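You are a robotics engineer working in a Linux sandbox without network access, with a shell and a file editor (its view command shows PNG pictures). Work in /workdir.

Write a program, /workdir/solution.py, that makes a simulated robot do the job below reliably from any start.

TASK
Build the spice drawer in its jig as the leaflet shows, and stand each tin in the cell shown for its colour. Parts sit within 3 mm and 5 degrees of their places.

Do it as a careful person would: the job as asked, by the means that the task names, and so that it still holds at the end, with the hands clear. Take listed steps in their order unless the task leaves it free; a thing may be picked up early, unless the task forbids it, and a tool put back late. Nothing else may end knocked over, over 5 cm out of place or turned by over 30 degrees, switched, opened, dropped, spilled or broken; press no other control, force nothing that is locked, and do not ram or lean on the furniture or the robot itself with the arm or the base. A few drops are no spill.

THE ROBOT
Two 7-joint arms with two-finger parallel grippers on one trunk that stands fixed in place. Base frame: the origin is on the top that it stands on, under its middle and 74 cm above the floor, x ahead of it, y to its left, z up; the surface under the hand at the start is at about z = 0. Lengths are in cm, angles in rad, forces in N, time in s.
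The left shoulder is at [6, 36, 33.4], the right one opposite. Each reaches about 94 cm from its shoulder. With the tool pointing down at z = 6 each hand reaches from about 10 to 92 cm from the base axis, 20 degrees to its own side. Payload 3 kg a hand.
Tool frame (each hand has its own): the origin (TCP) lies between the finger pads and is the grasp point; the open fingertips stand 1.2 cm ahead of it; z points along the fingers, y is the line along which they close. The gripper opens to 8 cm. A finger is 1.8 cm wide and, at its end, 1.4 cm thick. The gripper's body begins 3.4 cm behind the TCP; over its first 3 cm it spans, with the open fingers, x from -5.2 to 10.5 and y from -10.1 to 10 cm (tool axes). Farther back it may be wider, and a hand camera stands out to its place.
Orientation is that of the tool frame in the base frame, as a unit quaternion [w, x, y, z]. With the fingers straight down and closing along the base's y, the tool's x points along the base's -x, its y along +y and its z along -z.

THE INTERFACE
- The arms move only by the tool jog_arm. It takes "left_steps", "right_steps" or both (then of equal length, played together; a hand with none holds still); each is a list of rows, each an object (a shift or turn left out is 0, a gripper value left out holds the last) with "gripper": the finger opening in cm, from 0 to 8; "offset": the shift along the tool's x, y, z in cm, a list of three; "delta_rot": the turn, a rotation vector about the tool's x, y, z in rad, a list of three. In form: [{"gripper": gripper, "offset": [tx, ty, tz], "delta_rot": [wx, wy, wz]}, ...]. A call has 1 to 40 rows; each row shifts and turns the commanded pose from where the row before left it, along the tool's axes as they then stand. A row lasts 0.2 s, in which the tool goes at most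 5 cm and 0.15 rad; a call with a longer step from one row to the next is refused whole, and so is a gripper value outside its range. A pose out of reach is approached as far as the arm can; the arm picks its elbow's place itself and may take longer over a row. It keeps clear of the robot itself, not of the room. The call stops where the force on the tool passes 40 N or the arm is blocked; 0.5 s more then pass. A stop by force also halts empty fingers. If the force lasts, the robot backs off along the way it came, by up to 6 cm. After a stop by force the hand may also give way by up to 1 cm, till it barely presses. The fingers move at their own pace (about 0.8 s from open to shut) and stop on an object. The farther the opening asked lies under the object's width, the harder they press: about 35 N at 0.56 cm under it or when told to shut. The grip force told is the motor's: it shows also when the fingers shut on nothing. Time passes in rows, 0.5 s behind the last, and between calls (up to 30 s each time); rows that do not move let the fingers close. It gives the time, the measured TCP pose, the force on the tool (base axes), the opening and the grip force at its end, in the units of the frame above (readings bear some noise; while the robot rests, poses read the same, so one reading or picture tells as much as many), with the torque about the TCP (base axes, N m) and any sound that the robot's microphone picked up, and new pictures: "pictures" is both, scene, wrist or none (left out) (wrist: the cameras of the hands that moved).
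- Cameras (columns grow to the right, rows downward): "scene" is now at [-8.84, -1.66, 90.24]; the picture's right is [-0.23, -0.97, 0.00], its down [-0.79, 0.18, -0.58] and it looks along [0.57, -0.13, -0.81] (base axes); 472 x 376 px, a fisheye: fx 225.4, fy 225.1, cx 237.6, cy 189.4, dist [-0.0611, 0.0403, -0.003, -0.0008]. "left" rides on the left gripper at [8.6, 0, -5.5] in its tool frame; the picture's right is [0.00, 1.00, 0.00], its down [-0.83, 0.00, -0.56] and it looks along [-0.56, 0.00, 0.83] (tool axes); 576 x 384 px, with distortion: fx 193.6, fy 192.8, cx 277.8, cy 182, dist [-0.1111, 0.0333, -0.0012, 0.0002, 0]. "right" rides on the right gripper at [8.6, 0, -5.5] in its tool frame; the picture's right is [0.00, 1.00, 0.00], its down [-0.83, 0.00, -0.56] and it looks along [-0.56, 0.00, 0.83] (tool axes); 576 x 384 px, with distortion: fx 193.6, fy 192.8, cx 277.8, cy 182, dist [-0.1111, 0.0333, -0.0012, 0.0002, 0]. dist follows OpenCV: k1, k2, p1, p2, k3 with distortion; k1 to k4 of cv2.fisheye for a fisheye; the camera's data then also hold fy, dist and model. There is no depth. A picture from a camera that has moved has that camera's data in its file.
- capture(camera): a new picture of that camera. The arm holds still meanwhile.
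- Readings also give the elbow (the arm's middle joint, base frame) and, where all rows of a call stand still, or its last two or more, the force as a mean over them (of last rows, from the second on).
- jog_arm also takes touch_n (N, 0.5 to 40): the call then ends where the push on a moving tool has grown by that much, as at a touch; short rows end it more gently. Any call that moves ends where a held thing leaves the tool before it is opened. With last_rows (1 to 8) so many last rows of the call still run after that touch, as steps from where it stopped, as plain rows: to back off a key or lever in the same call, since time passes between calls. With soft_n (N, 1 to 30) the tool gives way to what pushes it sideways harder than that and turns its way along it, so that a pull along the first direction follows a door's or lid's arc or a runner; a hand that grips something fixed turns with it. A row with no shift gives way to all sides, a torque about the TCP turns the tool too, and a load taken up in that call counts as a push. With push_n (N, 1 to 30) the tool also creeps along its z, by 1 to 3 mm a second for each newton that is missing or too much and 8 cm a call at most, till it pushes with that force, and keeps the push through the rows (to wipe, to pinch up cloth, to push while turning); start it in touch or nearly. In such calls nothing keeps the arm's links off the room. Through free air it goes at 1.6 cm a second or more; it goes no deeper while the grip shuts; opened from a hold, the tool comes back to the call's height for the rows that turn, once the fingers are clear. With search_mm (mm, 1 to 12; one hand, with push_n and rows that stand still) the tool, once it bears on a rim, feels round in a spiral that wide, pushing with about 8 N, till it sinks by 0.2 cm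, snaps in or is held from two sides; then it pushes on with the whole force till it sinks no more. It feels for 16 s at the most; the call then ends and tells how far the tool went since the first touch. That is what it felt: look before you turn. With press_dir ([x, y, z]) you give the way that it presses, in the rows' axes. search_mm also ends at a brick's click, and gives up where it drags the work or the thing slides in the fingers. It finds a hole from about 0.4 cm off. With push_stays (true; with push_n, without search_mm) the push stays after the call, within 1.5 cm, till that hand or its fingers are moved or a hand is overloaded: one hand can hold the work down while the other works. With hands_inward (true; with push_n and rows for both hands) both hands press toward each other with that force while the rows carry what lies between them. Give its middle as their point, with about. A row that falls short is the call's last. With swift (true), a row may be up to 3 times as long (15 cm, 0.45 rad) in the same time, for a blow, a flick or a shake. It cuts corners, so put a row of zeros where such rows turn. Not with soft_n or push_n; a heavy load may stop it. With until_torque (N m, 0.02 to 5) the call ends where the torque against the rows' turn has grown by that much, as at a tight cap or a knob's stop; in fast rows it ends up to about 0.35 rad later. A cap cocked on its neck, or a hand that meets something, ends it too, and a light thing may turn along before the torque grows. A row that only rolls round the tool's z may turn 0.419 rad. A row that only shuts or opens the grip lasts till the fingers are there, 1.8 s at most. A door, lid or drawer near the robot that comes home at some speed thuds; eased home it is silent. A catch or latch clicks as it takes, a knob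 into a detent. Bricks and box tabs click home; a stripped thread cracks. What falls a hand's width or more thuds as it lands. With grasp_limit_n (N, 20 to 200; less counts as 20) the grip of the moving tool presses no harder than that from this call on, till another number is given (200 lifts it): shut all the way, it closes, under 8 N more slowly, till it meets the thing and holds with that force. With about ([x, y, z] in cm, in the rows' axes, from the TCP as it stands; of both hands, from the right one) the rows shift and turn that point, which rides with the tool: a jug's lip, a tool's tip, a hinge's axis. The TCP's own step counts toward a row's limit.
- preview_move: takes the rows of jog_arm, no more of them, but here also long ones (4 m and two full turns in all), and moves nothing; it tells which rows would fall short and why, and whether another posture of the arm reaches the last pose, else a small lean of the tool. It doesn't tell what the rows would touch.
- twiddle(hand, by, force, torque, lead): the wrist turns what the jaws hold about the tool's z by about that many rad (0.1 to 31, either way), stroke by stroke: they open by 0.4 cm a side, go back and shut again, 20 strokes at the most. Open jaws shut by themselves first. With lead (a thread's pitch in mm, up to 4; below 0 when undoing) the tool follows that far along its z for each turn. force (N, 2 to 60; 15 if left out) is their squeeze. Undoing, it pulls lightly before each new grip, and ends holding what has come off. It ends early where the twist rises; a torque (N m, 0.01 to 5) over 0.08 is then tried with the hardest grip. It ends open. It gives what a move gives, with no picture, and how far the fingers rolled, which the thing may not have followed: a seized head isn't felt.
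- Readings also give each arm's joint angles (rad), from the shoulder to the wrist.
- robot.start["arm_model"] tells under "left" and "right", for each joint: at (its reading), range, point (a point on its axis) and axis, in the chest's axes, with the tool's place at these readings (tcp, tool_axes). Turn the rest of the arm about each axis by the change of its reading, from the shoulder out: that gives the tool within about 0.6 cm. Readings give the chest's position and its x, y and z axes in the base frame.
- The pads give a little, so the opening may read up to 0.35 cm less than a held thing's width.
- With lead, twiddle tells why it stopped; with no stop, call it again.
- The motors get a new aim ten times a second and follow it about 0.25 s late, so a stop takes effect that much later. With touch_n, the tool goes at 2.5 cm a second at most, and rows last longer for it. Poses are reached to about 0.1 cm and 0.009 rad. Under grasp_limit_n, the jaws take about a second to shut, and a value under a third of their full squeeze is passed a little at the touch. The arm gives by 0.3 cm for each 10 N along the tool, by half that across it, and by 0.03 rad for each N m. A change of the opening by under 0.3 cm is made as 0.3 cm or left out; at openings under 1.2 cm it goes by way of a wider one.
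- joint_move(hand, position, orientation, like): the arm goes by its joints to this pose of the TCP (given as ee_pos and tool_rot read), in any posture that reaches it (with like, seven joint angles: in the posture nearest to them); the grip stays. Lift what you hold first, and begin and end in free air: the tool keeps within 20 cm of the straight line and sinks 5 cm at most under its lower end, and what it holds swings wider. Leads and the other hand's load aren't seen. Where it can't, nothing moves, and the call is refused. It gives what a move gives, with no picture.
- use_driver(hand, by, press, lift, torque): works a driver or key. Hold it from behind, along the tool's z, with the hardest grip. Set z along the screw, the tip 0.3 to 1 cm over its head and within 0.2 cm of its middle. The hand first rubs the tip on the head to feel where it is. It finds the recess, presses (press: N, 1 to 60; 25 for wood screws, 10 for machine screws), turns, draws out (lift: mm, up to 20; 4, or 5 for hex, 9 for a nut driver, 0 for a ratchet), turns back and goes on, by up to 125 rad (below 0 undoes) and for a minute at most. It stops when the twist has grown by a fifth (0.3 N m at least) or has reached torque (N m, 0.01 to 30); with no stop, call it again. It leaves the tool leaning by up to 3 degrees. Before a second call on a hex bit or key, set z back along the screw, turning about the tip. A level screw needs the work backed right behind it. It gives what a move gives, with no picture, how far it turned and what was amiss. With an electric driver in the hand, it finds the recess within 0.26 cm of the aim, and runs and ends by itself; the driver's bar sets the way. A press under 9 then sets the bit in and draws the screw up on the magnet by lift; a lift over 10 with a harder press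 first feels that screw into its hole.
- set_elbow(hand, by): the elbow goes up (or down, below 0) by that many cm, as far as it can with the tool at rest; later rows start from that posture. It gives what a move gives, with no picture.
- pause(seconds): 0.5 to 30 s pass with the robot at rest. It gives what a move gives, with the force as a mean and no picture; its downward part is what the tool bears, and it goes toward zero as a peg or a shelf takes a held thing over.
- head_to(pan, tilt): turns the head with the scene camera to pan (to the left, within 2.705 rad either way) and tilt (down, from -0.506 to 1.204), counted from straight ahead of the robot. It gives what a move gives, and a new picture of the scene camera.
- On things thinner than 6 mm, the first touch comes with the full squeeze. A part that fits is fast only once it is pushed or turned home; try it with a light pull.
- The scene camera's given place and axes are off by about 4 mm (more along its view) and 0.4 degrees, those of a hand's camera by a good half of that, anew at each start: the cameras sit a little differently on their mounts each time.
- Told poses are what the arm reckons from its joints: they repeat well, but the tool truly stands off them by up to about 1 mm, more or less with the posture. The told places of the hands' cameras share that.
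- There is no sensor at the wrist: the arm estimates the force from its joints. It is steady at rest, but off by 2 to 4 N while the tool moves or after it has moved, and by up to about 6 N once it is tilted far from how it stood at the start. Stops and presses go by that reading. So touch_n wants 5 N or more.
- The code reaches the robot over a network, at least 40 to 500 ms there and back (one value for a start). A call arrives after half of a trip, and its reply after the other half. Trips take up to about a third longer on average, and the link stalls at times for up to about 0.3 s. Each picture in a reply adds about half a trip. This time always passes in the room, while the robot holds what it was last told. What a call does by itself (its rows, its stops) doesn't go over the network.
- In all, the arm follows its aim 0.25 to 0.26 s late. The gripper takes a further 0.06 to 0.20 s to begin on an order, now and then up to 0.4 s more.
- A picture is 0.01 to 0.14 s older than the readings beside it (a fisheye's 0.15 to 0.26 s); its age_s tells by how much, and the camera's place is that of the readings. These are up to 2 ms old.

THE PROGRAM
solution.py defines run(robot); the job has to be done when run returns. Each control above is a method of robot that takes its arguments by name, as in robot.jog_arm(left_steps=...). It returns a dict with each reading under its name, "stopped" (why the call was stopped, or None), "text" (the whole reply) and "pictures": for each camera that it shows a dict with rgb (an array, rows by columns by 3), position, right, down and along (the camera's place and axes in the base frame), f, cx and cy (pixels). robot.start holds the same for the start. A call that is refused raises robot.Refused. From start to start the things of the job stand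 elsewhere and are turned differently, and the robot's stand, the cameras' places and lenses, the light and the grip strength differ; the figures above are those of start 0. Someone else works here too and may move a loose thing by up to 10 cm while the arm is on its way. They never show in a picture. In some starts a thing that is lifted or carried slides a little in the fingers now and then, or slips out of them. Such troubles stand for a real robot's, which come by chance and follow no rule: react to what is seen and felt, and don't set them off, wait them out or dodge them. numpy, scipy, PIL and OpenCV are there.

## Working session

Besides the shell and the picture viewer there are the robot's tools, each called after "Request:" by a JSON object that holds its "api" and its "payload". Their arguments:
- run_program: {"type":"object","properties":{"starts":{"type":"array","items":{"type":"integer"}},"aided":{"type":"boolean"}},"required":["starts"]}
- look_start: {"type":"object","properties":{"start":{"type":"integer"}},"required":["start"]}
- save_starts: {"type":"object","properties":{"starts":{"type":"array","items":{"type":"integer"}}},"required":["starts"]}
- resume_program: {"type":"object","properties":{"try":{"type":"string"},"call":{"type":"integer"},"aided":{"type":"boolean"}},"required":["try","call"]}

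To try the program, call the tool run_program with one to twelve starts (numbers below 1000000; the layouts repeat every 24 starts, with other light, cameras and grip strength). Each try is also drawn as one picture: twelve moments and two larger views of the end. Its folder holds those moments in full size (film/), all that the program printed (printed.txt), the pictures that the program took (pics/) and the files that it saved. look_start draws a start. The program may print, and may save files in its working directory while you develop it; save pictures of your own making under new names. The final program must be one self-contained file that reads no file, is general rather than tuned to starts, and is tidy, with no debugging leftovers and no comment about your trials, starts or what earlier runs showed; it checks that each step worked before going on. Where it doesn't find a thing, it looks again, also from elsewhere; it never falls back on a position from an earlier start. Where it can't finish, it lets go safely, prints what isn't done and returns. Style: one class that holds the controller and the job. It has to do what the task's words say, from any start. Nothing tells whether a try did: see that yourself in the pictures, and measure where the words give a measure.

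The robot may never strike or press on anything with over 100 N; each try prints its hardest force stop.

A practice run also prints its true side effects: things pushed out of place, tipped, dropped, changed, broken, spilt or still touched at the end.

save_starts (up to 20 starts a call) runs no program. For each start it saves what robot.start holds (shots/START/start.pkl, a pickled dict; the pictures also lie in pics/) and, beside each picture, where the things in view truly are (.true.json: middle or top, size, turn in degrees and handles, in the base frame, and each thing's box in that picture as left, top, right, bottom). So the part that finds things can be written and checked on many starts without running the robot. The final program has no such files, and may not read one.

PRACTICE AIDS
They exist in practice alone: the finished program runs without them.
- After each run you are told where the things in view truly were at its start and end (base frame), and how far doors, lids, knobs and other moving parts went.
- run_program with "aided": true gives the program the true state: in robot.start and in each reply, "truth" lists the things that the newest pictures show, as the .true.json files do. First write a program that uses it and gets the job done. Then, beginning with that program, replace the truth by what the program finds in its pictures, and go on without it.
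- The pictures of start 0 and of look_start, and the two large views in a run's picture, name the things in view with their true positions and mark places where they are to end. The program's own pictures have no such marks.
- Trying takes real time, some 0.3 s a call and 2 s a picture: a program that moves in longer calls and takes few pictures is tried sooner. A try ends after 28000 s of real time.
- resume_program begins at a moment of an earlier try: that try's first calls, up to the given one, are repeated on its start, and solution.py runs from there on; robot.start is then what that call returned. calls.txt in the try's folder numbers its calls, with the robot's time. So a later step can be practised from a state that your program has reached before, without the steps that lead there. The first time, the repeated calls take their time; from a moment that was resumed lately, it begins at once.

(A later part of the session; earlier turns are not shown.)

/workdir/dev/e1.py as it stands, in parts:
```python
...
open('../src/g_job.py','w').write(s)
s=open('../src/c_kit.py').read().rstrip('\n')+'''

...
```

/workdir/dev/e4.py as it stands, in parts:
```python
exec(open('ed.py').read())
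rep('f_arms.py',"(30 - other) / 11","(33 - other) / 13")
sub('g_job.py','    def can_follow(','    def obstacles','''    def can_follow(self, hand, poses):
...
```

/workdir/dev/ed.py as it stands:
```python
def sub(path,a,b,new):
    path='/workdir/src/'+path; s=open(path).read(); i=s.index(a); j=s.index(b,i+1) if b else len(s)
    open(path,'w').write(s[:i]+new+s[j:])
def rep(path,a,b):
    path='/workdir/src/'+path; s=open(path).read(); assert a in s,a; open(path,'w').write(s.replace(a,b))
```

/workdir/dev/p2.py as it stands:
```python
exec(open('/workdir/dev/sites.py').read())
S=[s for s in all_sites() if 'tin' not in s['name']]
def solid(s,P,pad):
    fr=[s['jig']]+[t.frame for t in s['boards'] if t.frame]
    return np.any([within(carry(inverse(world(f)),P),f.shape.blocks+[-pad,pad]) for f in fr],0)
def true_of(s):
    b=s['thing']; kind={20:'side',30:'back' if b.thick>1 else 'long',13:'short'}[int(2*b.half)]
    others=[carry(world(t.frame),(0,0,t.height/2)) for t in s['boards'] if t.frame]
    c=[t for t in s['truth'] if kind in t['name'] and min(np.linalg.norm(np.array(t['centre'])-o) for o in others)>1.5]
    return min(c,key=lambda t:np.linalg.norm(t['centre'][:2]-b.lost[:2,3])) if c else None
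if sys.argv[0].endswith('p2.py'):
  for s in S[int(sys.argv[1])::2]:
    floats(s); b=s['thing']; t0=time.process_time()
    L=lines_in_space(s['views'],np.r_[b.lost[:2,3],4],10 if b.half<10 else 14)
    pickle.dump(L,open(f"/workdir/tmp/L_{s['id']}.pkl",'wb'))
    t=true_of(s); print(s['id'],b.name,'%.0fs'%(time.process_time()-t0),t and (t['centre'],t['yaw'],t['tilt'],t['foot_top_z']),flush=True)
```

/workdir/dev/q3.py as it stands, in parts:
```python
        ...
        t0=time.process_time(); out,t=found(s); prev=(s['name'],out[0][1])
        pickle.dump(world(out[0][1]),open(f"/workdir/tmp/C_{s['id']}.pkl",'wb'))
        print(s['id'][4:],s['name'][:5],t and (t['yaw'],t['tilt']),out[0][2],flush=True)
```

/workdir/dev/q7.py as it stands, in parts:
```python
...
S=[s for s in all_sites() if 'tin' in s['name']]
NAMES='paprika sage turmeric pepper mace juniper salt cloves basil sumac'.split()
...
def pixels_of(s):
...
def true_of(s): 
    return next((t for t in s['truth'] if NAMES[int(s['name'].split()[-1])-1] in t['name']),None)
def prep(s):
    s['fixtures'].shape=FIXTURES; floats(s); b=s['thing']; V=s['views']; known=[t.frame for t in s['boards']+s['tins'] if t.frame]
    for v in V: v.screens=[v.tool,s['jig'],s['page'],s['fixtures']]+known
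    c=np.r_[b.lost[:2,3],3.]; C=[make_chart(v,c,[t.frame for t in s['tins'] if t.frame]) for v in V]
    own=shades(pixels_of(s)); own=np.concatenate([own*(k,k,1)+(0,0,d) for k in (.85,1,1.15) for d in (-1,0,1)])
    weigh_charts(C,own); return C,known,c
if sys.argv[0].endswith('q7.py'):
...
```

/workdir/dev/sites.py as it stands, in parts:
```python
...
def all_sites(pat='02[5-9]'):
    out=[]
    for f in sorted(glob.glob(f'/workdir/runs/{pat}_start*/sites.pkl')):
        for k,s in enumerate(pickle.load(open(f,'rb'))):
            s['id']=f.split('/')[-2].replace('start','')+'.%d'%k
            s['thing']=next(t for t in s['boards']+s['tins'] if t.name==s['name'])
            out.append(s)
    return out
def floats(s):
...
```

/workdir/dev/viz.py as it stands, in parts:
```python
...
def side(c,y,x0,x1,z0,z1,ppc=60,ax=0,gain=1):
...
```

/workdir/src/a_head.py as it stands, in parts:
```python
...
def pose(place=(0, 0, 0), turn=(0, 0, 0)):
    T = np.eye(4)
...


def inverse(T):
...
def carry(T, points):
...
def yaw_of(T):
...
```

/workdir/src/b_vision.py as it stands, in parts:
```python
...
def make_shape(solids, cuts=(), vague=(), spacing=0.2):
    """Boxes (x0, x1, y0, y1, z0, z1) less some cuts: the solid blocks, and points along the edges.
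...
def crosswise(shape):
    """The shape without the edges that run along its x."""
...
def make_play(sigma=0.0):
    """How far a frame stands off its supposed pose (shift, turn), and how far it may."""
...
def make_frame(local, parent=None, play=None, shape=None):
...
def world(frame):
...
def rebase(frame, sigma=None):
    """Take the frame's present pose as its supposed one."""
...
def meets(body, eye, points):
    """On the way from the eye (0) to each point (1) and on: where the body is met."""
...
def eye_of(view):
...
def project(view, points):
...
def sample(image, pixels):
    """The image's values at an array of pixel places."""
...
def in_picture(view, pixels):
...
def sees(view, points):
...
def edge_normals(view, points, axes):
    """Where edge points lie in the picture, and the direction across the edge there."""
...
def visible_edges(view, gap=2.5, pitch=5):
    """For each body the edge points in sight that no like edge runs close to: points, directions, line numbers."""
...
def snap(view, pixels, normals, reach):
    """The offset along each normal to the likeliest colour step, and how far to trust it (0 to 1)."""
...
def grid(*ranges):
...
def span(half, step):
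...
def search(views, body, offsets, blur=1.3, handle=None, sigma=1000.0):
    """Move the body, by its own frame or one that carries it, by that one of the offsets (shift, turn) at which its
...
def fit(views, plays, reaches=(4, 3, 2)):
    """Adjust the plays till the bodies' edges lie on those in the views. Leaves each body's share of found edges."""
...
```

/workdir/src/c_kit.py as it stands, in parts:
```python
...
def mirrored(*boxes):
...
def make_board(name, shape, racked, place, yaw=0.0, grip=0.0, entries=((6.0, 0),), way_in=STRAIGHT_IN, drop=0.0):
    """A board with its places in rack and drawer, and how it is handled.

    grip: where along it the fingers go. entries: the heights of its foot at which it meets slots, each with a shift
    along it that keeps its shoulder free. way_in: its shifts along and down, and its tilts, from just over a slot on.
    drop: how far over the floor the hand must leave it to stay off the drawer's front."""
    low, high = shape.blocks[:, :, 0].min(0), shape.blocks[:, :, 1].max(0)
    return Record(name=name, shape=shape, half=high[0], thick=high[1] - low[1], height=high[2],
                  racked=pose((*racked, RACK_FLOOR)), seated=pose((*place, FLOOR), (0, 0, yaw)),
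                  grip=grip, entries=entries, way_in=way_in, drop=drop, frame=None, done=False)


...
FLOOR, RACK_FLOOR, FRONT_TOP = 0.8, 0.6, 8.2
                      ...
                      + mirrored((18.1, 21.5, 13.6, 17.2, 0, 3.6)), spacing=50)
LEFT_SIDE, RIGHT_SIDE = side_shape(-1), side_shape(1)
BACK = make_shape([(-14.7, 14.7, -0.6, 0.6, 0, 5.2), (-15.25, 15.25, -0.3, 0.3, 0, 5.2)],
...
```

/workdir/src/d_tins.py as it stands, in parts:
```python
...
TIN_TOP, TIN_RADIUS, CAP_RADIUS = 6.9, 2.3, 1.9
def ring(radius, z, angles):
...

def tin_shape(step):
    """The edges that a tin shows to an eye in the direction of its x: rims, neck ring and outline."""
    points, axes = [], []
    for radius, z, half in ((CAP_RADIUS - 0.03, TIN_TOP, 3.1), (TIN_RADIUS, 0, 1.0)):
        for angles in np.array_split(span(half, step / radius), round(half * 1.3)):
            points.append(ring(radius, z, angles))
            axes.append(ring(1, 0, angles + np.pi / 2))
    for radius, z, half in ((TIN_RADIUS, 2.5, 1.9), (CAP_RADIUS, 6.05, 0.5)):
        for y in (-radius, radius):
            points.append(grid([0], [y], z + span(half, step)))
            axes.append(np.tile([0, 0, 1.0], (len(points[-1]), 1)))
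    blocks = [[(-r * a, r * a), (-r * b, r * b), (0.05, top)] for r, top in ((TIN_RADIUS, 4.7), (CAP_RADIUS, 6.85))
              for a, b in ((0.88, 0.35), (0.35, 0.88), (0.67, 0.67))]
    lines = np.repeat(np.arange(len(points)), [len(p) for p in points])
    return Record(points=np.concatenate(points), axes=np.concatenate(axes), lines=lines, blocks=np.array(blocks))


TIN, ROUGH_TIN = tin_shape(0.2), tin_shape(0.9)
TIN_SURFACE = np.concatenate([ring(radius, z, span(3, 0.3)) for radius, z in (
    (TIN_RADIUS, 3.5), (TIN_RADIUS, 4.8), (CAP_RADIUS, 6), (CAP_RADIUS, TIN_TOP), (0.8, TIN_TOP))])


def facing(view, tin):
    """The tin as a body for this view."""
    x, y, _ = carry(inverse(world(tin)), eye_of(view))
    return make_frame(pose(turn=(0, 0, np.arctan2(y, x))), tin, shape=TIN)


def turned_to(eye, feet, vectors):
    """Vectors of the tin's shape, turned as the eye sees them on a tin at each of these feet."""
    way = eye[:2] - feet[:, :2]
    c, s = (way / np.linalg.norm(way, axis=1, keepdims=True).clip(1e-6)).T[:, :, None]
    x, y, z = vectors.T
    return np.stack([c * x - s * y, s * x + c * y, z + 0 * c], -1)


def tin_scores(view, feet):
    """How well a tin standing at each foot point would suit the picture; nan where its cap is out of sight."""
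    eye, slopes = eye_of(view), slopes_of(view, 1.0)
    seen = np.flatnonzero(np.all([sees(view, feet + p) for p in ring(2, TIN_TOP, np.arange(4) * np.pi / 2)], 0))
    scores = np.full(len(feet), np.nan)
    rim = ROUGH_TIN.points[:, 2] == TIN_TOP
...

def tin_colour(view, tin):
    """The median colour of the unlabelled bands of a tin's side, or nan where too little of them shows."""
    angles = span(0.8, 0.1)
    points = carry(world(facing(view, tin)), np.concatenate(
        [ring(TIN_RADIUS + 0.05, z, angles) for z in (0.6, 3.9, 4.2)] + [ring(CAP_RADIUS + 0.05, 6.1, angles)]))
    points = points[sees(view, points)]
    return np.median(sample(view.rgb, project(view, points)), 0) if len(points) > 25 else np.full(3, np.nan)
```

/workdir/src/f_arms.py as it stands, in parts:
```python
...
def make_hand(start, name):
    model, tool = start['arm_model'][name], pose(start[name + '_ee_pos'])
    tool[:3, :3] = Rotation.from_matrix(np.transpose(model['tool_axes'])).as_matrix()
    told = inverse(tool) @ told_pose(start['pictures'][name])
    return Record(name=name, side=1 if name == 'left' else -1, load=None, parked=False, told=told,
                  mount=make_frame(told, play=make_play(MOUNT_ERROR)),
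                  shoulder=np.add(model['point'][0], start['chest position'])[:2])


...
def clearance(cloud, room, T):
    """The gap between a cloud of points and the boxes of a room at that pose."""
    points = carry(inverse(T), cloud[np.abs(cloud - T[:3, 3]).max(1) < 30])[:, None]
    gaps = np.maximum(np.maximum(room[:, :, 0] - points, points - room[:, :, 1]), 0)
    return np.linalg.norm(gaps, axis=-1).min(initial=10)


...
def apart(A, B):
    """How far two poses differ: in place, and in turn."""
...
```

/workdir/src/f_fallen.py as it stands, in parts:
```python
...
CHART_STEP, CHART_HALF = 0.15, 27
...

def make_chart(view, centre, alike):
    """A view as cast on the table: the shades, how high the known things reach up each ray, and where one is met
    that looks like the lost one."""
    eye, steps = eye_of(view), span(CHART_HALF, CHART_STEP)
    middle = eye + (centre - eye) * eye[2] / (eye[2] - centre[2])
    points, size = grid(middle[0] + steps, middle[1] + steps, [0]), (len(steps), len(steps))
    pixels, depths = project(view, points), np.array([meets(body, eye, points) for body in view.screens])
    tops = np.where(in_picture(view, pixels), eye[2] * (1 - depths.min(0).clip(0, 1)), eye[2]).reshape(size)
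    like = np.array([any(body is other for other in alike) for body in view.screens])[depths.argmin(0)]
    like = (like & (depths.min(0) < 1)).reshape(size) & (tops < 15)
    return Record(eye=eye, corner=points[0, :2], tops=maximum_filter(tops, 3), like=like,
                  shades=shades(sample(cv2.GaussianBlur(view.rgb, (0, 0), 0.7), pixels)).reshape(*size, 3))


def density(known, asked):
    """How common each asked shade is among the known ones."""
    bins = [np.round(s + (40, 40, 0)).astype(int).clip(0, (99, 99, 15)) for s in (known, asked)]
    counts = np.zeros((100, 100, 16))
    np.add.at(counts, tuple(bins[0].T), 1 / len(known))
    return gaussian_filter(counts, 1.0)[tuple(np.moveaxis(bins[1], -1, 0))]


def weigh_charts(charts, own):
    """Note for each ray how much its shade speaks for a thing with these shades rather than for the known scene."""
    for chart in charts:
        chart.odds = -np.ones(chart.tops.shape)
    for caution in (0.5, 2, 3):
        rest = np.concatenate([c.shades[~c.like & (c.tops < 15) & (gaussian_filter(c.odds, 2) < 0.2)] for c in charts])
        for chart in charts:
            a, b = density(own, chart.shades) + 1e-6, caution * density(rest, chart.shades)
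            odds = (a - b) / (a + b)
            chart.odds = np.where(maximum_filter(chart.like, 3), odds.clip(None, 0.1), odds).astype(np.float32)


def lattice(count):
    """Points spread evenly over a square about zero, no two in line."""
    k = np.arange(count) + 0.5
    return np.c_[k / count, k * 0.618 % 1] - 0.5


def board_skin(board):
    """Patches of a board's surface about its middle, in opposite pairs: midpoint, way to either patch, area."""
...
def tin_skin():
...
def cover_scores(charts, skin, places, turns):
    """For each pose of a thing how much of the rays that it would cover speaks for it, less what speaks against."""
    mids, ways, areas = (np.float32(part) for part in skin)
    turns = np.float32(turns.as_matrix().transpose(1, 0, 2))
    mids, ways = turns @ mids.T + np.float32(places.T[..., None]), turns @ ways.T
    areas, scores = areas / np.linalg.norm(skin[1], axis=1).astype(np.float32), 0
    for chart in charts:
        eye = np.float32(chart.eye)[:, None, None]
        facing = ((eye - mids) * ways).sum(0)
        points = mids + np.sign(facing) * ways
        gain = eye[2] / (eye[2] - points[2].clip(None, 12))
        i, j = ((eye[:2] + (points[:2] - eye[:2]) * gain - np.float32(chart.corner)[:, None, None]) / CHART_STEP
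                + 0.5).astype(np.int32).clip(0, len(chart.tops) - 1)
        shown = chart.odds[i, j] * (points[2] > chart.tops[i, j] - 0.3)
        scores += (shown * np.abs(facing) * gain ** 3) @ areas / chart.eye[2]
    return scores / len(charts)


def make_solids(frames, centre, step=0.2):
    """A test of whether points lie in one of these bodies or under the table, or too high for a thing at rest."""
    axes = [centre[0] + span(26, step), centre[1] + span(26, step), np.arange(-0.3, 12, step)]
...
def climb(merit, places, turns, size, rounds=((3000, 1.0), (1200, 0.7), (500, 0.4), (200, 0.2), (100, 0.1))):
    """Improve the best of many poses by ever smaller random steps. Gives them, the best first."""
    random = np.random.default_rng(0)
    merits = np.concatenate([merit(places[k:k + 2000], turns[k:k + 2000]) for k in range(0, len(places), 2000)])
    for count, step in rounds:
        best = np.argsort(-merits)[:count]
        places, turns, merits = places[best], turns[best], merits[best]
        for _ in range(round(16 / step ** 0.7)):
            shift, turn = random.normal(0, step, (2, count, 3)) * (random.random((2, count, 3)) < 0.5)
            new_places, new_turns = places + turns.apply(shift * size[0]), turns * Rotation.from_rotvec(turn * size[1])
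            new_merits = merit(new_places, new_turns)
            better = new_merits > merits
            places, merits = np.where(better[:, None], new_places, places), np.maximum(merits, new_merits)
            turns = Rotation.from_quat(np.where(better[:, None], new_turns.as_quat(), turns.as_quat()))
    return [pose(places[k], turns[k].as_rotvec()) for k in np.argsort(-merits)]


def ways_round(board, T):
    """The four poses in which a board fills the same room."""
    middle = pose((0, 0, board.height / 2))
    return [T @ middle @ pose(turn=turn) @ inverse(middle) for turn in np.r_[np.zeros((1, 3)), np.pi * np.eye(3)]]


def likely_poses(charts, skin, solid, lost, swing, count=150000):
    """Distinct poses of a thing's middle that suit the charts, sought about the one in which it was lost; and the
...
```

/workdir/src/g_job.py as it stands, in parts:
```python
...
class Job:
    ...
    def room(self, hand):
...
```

View /workdir/tmp/m.png

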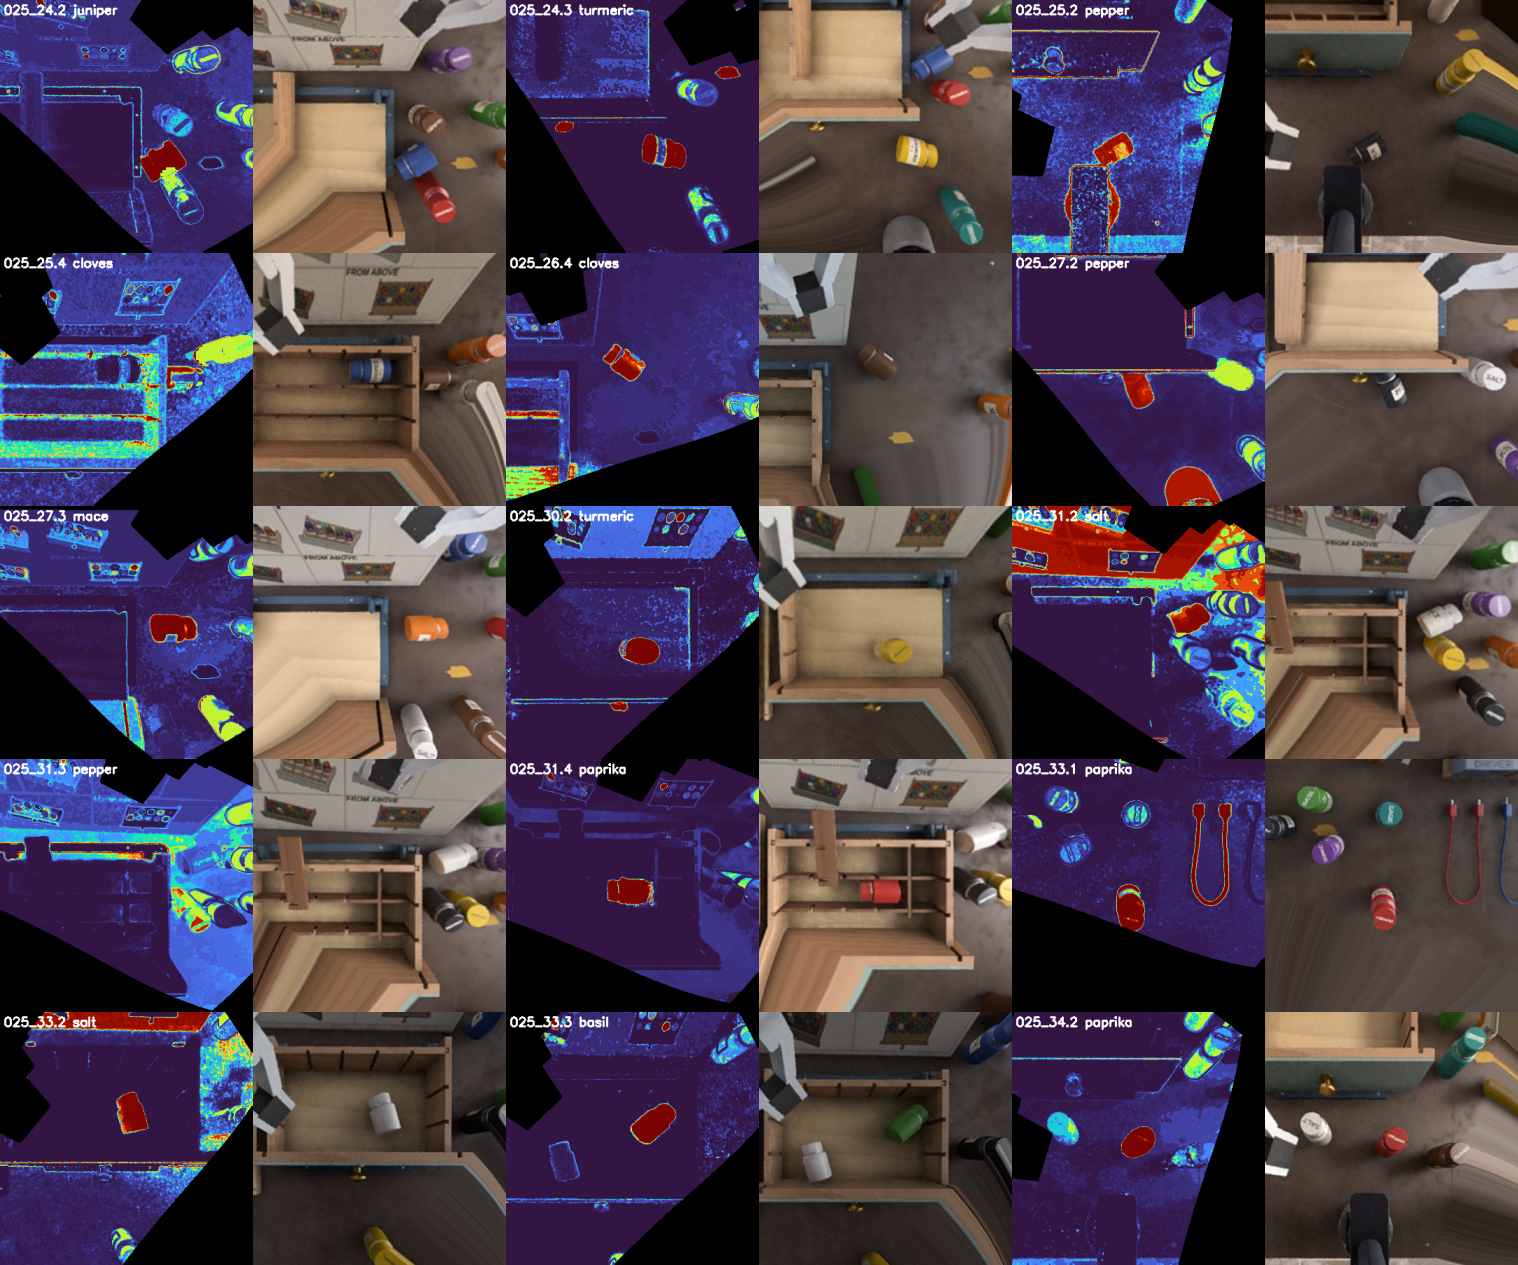

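```bash
cd /workdir/dev && export OMP_NUM_THREADS=1 OPENBLAS_NUM_THREADS=1 && python - <<'E'
from ed import *
sub('f_fallen.py','def make_chart','def density','''def make_chart(view, centre):
    """A view as cast on the table: for each ray its shade, the known body that it meets (or -1), and how high up."""
    eye, steps = eye_of(view), span(CHART_HALF, CHART_STEP)
    middle = eye + (centre - eye) * eye[2] / (eye[2] - centre[2])
    points, size = grid(middle[0] + steps, middle[1] + steps, [0]), (len(steps), len(steps))
    pixels, depths = project(view, points), np.array([meets(body, eye, points) for body in view.screens])
    tops = np.where(in_picture(view, pixels), eye[2] * (1 - depths.min(0).clip(0, 1)), eye[2])
    return Record(eye=eye, corner=points[0, :2], tops=maximum_filter(tops.reshape(size), 3),
                  bodies=np.where(depths.min(0) < 1, depths.argmin(0), -1).reshape(size),
                  shades=shades(sample(cv2.GaussianBlur(view.rgb, (0, 0), 0.7), pixels)).reshape(*size, 3))


''')
sub('f_fallen.py','def weigh_charts','def lattice','''def weigh_charts(charts, own, alike):
    """Note for each ray how much its shade speaks for a thing with these shades rather than for the known scene.

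    Known bodies that look alike, and patches too broad for the thing, don't speak for it."""
    bodies, open_, seen = (np.array([part(c) for c in charts]) for part in
                           (lambda c: c.bodies, lambda c: c.tops < 15, lambda c: c.shades))
    like, odds, fitting = np.isin(bodies, alike), -np.ones(bodies.shape), density(own, seen) + 1e-6
    for caution in (0.5, 2, 3):
        usual = caution * density(seen[open_ & ~like & (gaussian_filter(odds, (0, 2, 2)) < 0.2)], seen)
        odds = (fitting - usual) / (fitting + usual)
        like |= np.isin(bodies, [k for k in np.unique(bodies[open_])
                                 if k >= 0 and np.mean(odds[open_ & (bodies == k)] > 0) > 0.3])
    odds = np.where(maximum_filter(like, (1, 5, 5)), odds.clip(None, 0.05), odds)
    odds -= (gaussian_filter(np.where(open_, odds, -1), (0, 25, 25)) + 0.3).clip(0) * 1.5 * (odds > 0) * odds
    for chart, part in zip(charts, np.float32(odds)):
        chart.odds = part


''')
rep('f_fallen.py',"""        best = np.argsort(-merits)[:count]
""","""        best = np.argsort(-merits)[:count * 10]
        cells = np.unique(places[best] // 4, axis=0, return_inverse=True)[1].ravel()
        crowded = np.concatenate([np.flatnonzero(cells == cell)[count // 6:] for cell in np.unique(cells)])
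        best = np.delete(best, crowded)[:count]
""")
rep('f_fallen.py',"shift, turn = random.normal(0, step, (2, count, 3)) * (random.random((2, count, 3)) < 0.5)","shift, turn = random.normal(0, step, (2, *places.shape)) * (random.random((2, *places.shape)) < 0.5)")
rep('f_fallen.py',"def ways_round","""def edge_merit(views):
    \"\"\"How well the edges of the views' bodies show, from 0 to 1.\"\"\"
    shown = []
    for view in views:
        for body, (points, axes, _) in zip(view.bodies, visible_edges(view, 1, 3)):
            T = world(body)
            pixels, normals = edge_normals(view, carry(T, points), axes @ T[:3, :3].T)
            offset, trust = snap(view, pixels, normals, 3) if len(points) else (np.zeros(0), 0)
            shown.extend(np.sqrt(trust) * np.exp(-offset ** 2))
    return sum(shown) / (len(shown) + 30)


def match_tin(views, T):
    \"\"\"A frame for a tin whose middle has about that pose.\"\"\"
    middle = make_frame(T, play=make_play((0.3, 0.3, 0.3, 0.15, 0.15, 0)))
    frame = make_frame(pose((0, 0, -TIN_TOP / 2)), middle, shape=TIN)
    for reach in (4, 2):
        for view in views:
            view.bodies = [facing(view, frame, FALLEN_TIN)]
        fit(views, [middle.play], (reach, reach))
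    return make_frame(world(frame), shape=TIN)


def ways_round""")
sub('d_tins.py','def tin_shape','TIN_SURFACE','''def tin_shape(step, *arcs):
    """The edges that a tin shows to an eye in the direction of its x: its outline, and arcs (radius, height, middle,
    half angle) of its rims."""
    points, axes = [], []
    for radius, z, middle, half in arcs:
        for angles in np.array_split(middle + span(half, step / radius), round(half * 1.3)):
            points.append(ring(radius, z, angles))
            axes.append(ring(1, 0, angles + np.pi / 2))
    for radius, z, half in ((TIN_RADIUS, 2.5, 1.9), (CAP_RADIUS, 6.05, 0.5)):
        for y in (-radius, radius):
            points.append(grid([0], [y], z + span(half, step)))
            axes.append(np.tile([0, 0, 1.0], (len(points[-1]), 1)))
    blocks = [[(-r * a, r * a), (-r * b, r * b), (0.05, top)] for r, top in ((TIN_RADIUS, 4.7), (CAP_RADIUS, 6.85))
              for a, b in ((0.88, 0.35), (0.35, 0.88), (0.67, 0.67))]
    lines = np.repeat(np.arange(len(points)), [len(p) for p in points])
    return Record(points=np.concatenate(points), axes=np.concatenate(axes), lines=lines, blocks=np.array(blocks))


TIN, ROUGH_TIN = (tin_shape(step, (1.87, TIN_TOP, 0, 3.1), (TIN_RADIUS, 0, 0, 1)) for step in (0.2, 0.9))
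NEAR_TIN = tin_shape(0.2, (1.87, 6.8, np.pi, 2))
FALLEN_TIN = tin_shape(0.2, (1.85, 6.85, 0, 3.1), (2.25, 0.05, 0, 3.1))
''')
rep('d_tins.py',"def facing(view, tin):","def facing(view, tin, shape=TIN):")
rep('d_tins.py',"tin, shape=TIN)\n\n\ndef turned","tin, shape=shape)\n\n\ndef turned")
rep('c_kit.py',"LEFT_SIDE, RIGHT_SIDE =","TRUNK = make_shape([(-7.5, 7.5, -7.5, 7.5, 0, 4), (-7, 4, -4, 4, 0, 22)] + mirrored((-1, 13, 29, 43, 0, 22)), spacing=50)\nLEFT_SIDE, RIGHT_SIDE =")
E
python - <<'E'
s=open('q7.py').read()
s=s.replace("+known\n","+known+[make_frame(pose(),shape=TRUNK)]\n").replace("make_chart(v,c,[t.frame for t in s['tins'] if t.frame])","make_chart(v,c)").replace("weigh_charts(C,own)","weigh_charts(C,own,[])")
open('q7.py','w').write(s)
E
cat > q8.py <<'E'
exec(open('/workdir/dev/q7.py').read())
def found(s):
    b=s['thing']; V=s['views']; t=true_of(s); C,known,c=prep(s); solid=make_solids(V[0].screens[1:],c)
    G,merit=likely_poses(C,tin_skin(),solid,b.lost,3,50000); out=[]
    for T in G[:8]:
      for U in (T,T@pose(turn=(np.pi,0,0))):
        f=match_tin(V,U); W=world(f)@pose((0,0,TIN_TOP/2)); e=edge_merit(V); m=merit(W)
        out.append((m+e,f,'%.2f>%.2f e %.2f %s yaw %.0f tilt %.0f err %.2f'%(merit(T),m,e,W[:3,3].round(1),np.degrees(np.arctan2(W[1,2],W[0,2])),np.degrees(np.arccos(W[2,2])),np.linalg.norm(W[:3,3]-t['centre']) if t else -1)))
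    out.sort(key=lambda o:-o[0]); return out,t
if sys.argv[0].endswith('q8.py'):
  exec(sys.argv[2])
  for s in S[int(sys.argv[1])::2]:
        t0=time.process_time(); out,t=found(s); pickle.dump(world(out[0][1]),open(f"/workdir/tmp/C_{s['id']}.pkl",'wb'))
        other=next((o for o in out if world(o[1])[:3,2]@world(out[0][1])[:3,2]<.5),None)
        print(s['id'][4:],NAMES[int(s['name'].split()[-1])-1][:4],'%.0fs'%(time.process_time()-t0),t and (t['yaw'],t['tilt']),out[0][2],'| flip',other and other[2][5:17],flush=True)
E
(python q8.py 0 "" > ../tmp/a.txt 2>&1 & python q8.py 1 "" > ../tmp/b.txt 2>&1; wait); cat ../tmp/a.txt ../tmp/b.txt | sort
```

```text
24.2 juni 8s (-149.0, 90) 0.72>0.73 e 0.69 [37.2 -4.2  2.4] yaw 122 tilt 89 err 0.15 | flip 0.70 e 0.42 
24.3 turm 8s (166.0, 90) 0.49>0.47 e 0.75 [19.7 -1.3  2.3] yaw -104 tilt 90 err 0.22 | flip 0.40 e 0.49 
24.4 mace 7s (-128.0, 90) 0.37>0.35 e 0.68 [ 29.4 -21.7   2.2] yaw 141 tilt 90 err 0.19 | flip 0.31 e 0.46 
25.2 pepp 7s (29.0, 90) 0.43>0.42 e 0.61 [10.2 -4.   2.1] yaw 120 tilt 88 err 0.22 | flip 0.38 e 0.47 
25.3 juni 7s (1.0, 90) 0.37>0.36 e 0.68 [44.3 -1.   3. ] yaw 90 tilt 90 err 0.16 | flip 0.32 e 0.47 
25.4 clov 7s None 0.31>0.27 e 0.67 [ 42.9 -14.    2.2] yaw -90 tilt 91 err -1.00 | flip 0.25 e 0.51 
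26.2 juni 8s (45.0, 45) 0.85>0.84 e 0.65 [44.6  7.9  6.2] yaw 2 tilt 43 err 0.08 | flip 0.74 e 0.43 
26.3 sage 7s (-58.0, 26) 0.85>0.85 e 0.59 [44.9 13.6  6.6] yaw 2 tilt 25 err 0.12 | flip 0.74 e 0.37 
26.4 clov 7s None 0.42>0.45 e 0.67 [ 51.5 -19.8   2.2] yaw 54 tilt 88 err -1.00 | flip 0.44 e 0.45 
27.2 pepp 7s (-56.0, 88) 0.56>0.56 e 0.59 [23.8 11.4  2.3] yaw 22 tilt 89 err 0.21 | flip 0.42 e 0.40 
27.3 mace 8s (180.0, 90) 0.47>0.46 e 0.73 [45.7 -7.6  2.3] yaw -90 tilt 89 err 0.09 | flip 0.46 e 0.48 
27.4 sage 6s (11.0, 0) 0.72>0.72 e 0.64 [ 38.7 -29.5   3.4] yaw -28 tilt 1 err 0.10 | flip 0.64 e 0.36 
30.2 turm 8s (129.0, 0) 0.73>0.71 e 0.62 [35.5 -6.5  4.2] yaw 94 tilt 1 err 0.22 | flip 0.56 e 0.48 
30.3 juni 7s (-67.0, 90) 0.60>0.56 e 0.69 [44.   7.5  3.2] yaw 22 tilt 90 err 0.30 | flip 0.54 e 0.49 
30.4 papr 7s (54.0, 90) 0.62>0.62 e 0.74 [ 43.3 -56.9   2.3] yaw -36 tilt 90 err 0.20 | flip 0.57 e 0.56 
31.2 salt 8s (-155.0, 90) 0.31>0.31 e 0.40 [45.6  3.   3.2] yaw -66 tilt 76 err 0.97 | flip 0.38 e 0.31 
31.3 pepp 7s (-62.0, 21) 0.09>0.07 e 0.61 [39.6  7.   4. ] yaw -152 tilt 20 err 0.08 | flip 0.03 e 0.41 
31.4 papr 8s (180.0, 90) 0.75>0.73 e 0.69 [38.5 23.3  3.1] yaw 90 tilt 89 err 0.08 | flip 0.71 e 0.45 
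33.1 papr 7s (76.0, 0) 0.69>0.66 e 0.68 [ 21.3 -43.    3.4] yaw 106 tilt 1 err 0.11 | flip 0.57 e 0.36 
33.2 salt 8s (106.0, 90) 0.54>0.54 e 0.69 [37.3 -3.2  3. ] yaw 16 tilt 90 err 0.15 | flip 0.49 e 0.49 
33.3 basi 8s None 0.79>0.79 e 0.70 [41.1 -8.   3. ] yaw -49 tilt 91 err -1.00 | flip 0.74 e 0.51 
34.2 papr 8s (65.0, 0) 0.69>0.65 e 0.66 [16.  -4.9  3.4] yaw -113 tilt 1 err 0.13 | flip 0.55 e 0.51 
34.3 sage 7s (72.0, 0) 0.71>0.68 e 0.70 [ 32.6 -17.8   3.4] yaw -47 tilt 1 err 0.19 | flip 0.61 e 0.37 
34.4 mace 8s (-67.0, 0) 0.52>0.37 e 0.68 [43.1 -4.8  4.1] yaw -41 tilt 1 err 0.21 | flip 0.34 e 0.40 
36.2 sage 7s (-170.0, 90) 0.67>0.69 e 0.72 [ 43.  -45.4   2.2] yaw -80 tilt 90 err 0.23 | flip 0.64 e 0.52 
36.3 salt 7s (-131.0, 0) 0.50>0.48 e 0.65 [ 59.9 -25.9   3.5] yaw 167 tilt 0 err 0.23 | flip 0.42 e 0.34 
36.4 suma 7s None 0.64>0.63 e 0.72 [ 43.6 -27.    2.3] yaw 5 tilt 90 err -1.00 | flip 0.61 e 0.50 
38.2 juni 8s (-55.0, 62) 0.90>0.89 e 0.68 [ 43.  -14.8   5.9] yaw -179 tilt 61 err 0.21 | flip 0.83 e 0.47 
38.3 pepp 8s (-173.0, 90) 0.31>0.26 e 0.58 [ 47.3 -27.9   2.1] yaw -83 tilt 90 err 0.23 | flip 0.22 e 0.47 
38.4 basi 6s None 0.72>0.72 e 0.68 [ 52.2 -39.1   3.5] yaw 34 tilt 1 err -1.00 | flip 0.62 e 0.44 
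44.2 clov 8s None 0.35>0.26 e 0.68 [ 38.  -39.4   2.2] yaw -131 tilt 90 err -1.00 | flip 0.27 e 0.43 
44.3 pepp 8s (102.0, 0) 0.11>0.05 e 0.59 [44.1  0.8  4.2] yaw 93 tilt 1 err 0.14 | flip 0.01 e 0.40 
44.4 suma 7s None 0.70>0.69 e 0.65 [ 28.7 -26.8   3.4] yaw 21 tilt 1 err -1.00 | flip 0.58 e 0.33 
```

```bash
cd /workdir/dev && cp -r ../src ../tmp/src_ctx6 && python - <<'E'
from ed import *
# ---- kit
sub('c_kit.py','RAILS =','LEFT_SIDE, RIGHT','''RACK = make_shape([(-8.4, 23.2, y, y + 0.8, 0, 1.8) for k, half in enumerate([0.7] * 3 + [0.4] * 4)
                   for y in 21.5 + 3.7 * k + np.array([half, -half - 0.8])] + [(-8.4, 23.2, 20, 44.9, 0, RACK_FLOOR)],
                  vague=[(-9, 24, 19, 46, -1, 1.7)], spacing=0.7)
FITTINGS = make_shape([(-5.5, -2.07, -2, 2, 2, 6)] + mirrored((18.1, 21.5, 13.6, 17.2, 0, 3.6)), spacing=50)
FRONT = make_shape([(-1.62, 0.02, -17.52, 17.52, FLOOR, FRONT_TOP + 0.02)], spacing=50)
TRUNK = make_shape([(-7.5, 7.5, -7.5, 7.5, 0, 4), (-7, 4, -4, 4, 0, 22)] + mirrored((-1, 13, 29, 43, 0, 22)), spacing=50)
''')
rep('c_kit.py',"""drop=drop, frame=None, done=False)""","""drop=drop,
                  frame=None, lost=None, lane=None, marks=None, tries=0, done=False)""")
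# ---- tins
sub('d_tins.py','TIN_SURFACE','def facing','''TIN_SURFACE = np.concatenate([ring(radius, z, span(3, 0.3)) for radius, z in (
    (1, 0), (TIN_RADIUS, 0), (TIN_RADIUS, 1.2), (TIN_RADIUS, 2.4), (TIN_RADIUS, 3.6), (TIN_RADIUS, 4.8),
    (CAP_RADIUS, 6), (CAP_RADIUS, TIN_TOP), (0.8, TIN_TOP))])


def make_tin(name, cell):
    """A tin with its cell, its colours as seen so far, and the grips that were tried on it where it stands."""
    return Record(name=name, shape=TIN, height=TIN_TOP, cell=cell, colours=np.zeros((0, 3)), tried=[],
                  frame=None, lost=None, done=False)


def grip_place(lean):
    """For fingers that lean so far off a tin's axis: how far up it they take the tin, and how wide it is there."""
    if abs(lean) < 1.4:
        return 5.4 + 1.2 * np.cos(lean) + 0.9 * np.sin(abs(lean)), 2 * CAP_RADIUS
    return 2.4 + 1.2 * np.cos(lean), 2 * TIN_RADIUS


def stands(T):
    return T[2, 2] > 0.99


''')
sub('d_tins.py','def tin_colour',None,'''def colours_on(view, tin, heights):
    """The colours that show on a tin's cap, and at these heights on its side."""
    angles = span(0.8, 0.1)
    points = carry(world(facing(view, tin)), np.concatenate(
        [ring(TIN_RADIUS + 0.05, z, angles) for z in heights] + [ring(CAP_RADIUS + 0.05, 6.1, angles)]))
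    return sample(view.rgb, project(view, points[sees(view, points)]))


def tin_colour(view, tin):
    """The median colour of the unlabelled bands of a tin's side, or nan where too little of them shows."""
    colours = colours_on(view, tin, (0.6, 3.9, 4.2))
    return np.median(colours, 0) if len(colours) > 25 else np.full(3, np.nan)


def note_colours(view, tin):
    points = carry(world(tin.frame), ring(1.4, TIN_TOP, span(3, 0.2)))
    tin.colours = np.r_[tin.colours, colours_on(view, tin.frame, (0.6, 1.4, 2.2, 3, 3.8, 4.3)),
                        sample(view.rgb, project(view, points[sees(view, points)]))]
''')
rep('d_tins.py',"    return scores\n\n\n\n","    return scores\n\n\n")
# ---- arms
rep('f_arms.py','''    """The gap between a cloud of points and the boxes of a room at that pose."""
    points = carry(inverse(T), cloud[np.abs(cloud - T[:3, 3]).max(1) < 30])[:, None]
    gaps = np.maximum(np.maximum(room[:, :, 0] - points, points - room[:, :, 1]), 0)
    return np.linalg.norm(gaps, axis=-1).min(initial=10)
''','''    """The gap between the boxes of a room at that pose and a cloud of points or the table."""
    points = carry(inverse(T), cloud).T.copy()
    gaps = [np.sqrt((np.maximum(np.maximum(box[:, :1] - points, points - box[:, 1:]), 0) ** 2).sum(0).min()) for box in room]
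    return min(*gaps, T[2, 3] + (room * T[2, :3, None]).min(2).sum(1).min())
''')
rep('f_arms.py',"load=None, parked=False, told=told,","load=None, parked=False, trail=[], told=told,")
# ---- fallen
sub('f_fallen.py','def edge_merit',None,'''def middle_of(thing):
    return pose((0, 0, thing.height / 2))


def match_tin(views, tin, T):
    """The pose of a tin whose middle lies about as T, with its cap to the side at which the edges show best."""
    tried = []
    for turn in (0, np.pi):
        middle = make_frame(T @ pose(turn=(turn, 0, 0)), play=make_play((0.3, 0.3, 0.3, 0.15, 0.15, 0)))
        for reach in (4, 2):
            for view in views:
                view.bodies = [facing(view, make_frame(inverse(middle_of(tin)), middle), FALLEN_TIN)]
            fit(views, [middle.play], (reach, reach))
        tried.append((edge_merit(views), world(middle)))
    return max(tried, key=lambda entry: entry[0])


def match_board(views, board, T):
    """The pose of a board whose middle lies about as T, the way round in which its ends and notches show best."""
    middle, tried = make_frame(T, play=make_play((0, 0.3, 0.3, 0.2, 0.03, 0.03))), []
    whole, ends = (make_frame(inverse(middle_of(board)), middle, shape=s) for s in (board.shape, crosswise(board.shape)))
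    for view in views:
        view.bodies = [whole]
    fit(views, [middle.play])
    rebase(middle, (0.2, 0.2, 0.2, 0.05, 0.02, 0.02))
    for view in views:
        view.bodies = [ends]
    for middle.local in [middle.local @ pose(turn=turn) for turn in np.pi * np.eye(4, 3)]:
        shown = search(views, ends, grid(span(2, 0.1), [0], [0], [0], [0], [0]), 1.0, middle)
        tried.append((shown - 2.5 * apart(middle.local, board.lost)[1], middle.local))
    middle.local = max(tried, key=lambda entry: entry[0])[1]
    for view in views:
        view.bodies = [whole]
    fit(views, [middle.play])
    return edge_merit(views), world(middle)


def best_match(views, thing, centre, wooden):
    """The likeliest pose of a lost thing around a place, and how sure it is: sure enough from 1 on."""
    charts, screens = [make_chart(view, centre) for view in views], views[0].screens
    if thing.shape is TIN:
        own = np.concatenate([shades(thing.colours) * (k, k, 1) + (0, 0, d) for k in (0.85, 1, 1.15) for d in (-1, 0, 1)])
        alike, skin, swing, match = [], tin_skin(), 3.0, match_tin
    else:
        alike = [k for k, body in enumerate(screens) if any(body is wood for wood in wooden)]
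        own = np.concatenate([c.shades[~maximum_filter(~np.isin(c.bodies, alike), 3) & (c.tops < 15)] for c in charts])
        skin, swing, match = board_skin(thing), 0.4, match_board
    weigh_charts(charts, own, alike)
    guesses, cover = likely_poses(charts, skin, make_solids(screens, centre), pose(centre, (0, 0, yaw_of(thing.lost))), swing)
    tried = [match(views, thing, T) for T in guesses[:6]]
    jolts = np.random.default_rng(0).normal(0, (0.3, 0.3, 0.3, 0.25, 0.1 * swing, 0.02), (6, 6))
    for jolt in jolts:
        best = max(tried, key=lambda entry: entry[0] + cover(entry[1]))[1]
        tried.append(match(views, thing, best @ pose(jolt[:3], jolt[3:])))
    edges, T = max(tried, key=lambda entry: entry[0] + cover(entry[1]))
    return T @ inverse(middle_of(thing)), edges, cover(T)
''')
s=open('../src/b_vision.py').read()
open('../src/b_vision.py','w').write(s.rstrip('\n')+'''


def edge_merit(views):
    """How well the edges of the views' bodies show, from 0 to 1."""
    shown = []
    for view in views:
        for body, (points, axes, _) in zip(view.bodies, visible_edges(view, 1, 3)):
            if len(points):
                T = world(body)
                offset, trust = snap(view, *edge_normals(view, carry(T, points), axes @ T[:3, :3].T), 3)
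                shown.extend(np.sqrt(trust) * np.exp(-offset ** 2))
    return sum(shown) / (len(shown) + 8 * len(views))
''')
E
cat > q9.py <<'E'
__name__='x'; import sys; a0=sys.argv[0]; sys.argv[0]='x'
exec(open('/workdir/dev/p2.py').read()); btrue=true_of
exec(open('/workdir/dev/q7.py').read()); ttrue=true_of
A=all_sites(); ids=sorted({s['id'].split('.')[0] for s in A})[int(sys.argv[1])::2]; exec(sys.argv[2])
for i in ids:
    prev={}
    for s in [s for s in A if s['id'].startswith(i+'.')]:
        floats(s); b=s['thing']; V=s['views']; tin='tin' in s['name']; t0=time.process_time()
        for t in s['boards']+s['tins']:
            if t.name in prev: t.frame=prev[t.name]
        if tin: b.shape=TIN; b.height=TIN_TOP; b.colours=pixels_of(s)
        t=(ttrue if tin else btrue)(s); J=s['jig']
        wood=[make_frame(pose(),J,shape=FRONT)]+[t.frame for t in s['boards'] if t.frame]
        for v in V: v.screens=[J,s['page'],make_frame(pose(),J,shape=RACK),make_frame(pose(),J,shape=FITTINGS),make_frame(pose(),shape=TRUNK)]+wood+[t.frame for t in s['tins'] if t.frame]+[v.tool]
        W,e,c=best_match(V,b,np.r_[b.lost[:2,3],3.],wood); prev[b.name]=make_frame(W,shape=b.shape); p=carry(W,(0,0,b.height/2))
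        print(s['id'][4:],NAMES[int(s['name'].split()[-1])-1][:4] if tin else s['name'][:5].upper(),'%.0fs e %.2f c %.2f'%(time.process_time()-t0,e,c),'tilt %.0f/%s'%(np.degrees(np.arccos(W[2,2])),t and t['tilt']),'err %.2f'%(np.linalg.norm(p-t['centre']) if t else -1),flush=True)
E
export OMP_NUM_THREADS=1 OPENBLAS_NUM_THREADS=1; (python q9.py 0 "" > ../tmp/a.txt 2>&1 & python q9.py 1 "" > ../tmp/b.txt 2>&1; wait); cat ../tmp/a.txt ../tmp/b.txt | sort -k2 | paste - -
```

```text
                     ^^^^^^^^^^^^	                     ^^^^^^^^^^^^
          ~~~~~~~~~~^^^^^^^^^^^^^^^^^^^^^^^^^^^^^^^^^	          ~~~~~~~~~~^^^^^^^^^^^^^^^^^^^^^^^^^^^^^^^^^
  File "/workdir/dev/q9.py", line 15, in <module>	  File "/workdir/dev/q9.py", line 15, in <module>
  File "/workdir/src/f_fallen.py", line 180, in best_match	  File "/workdir/src/f_fallen.py", line 180, in best_match
Traceback (most recent call last):	Traceback (most recent call last):
NameError: name 'likely_poses' is not defined	NameError: name 'likely_poses' is not defined
    W,e,c=best_match(V,b,np.r_[b.lost[:2,3],3.],wood); prev[b.name]=make_frame(W,shape=b.shape); p=carry(W,(0,0,b.height/2))	    W,e,c=best_match(V,b,np.r_[b.lost[:2,3],3.],wood); prev[b.name]=make_frame(W,shape=b.shape); p=carry(W,(0,0,b.height/2))
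```

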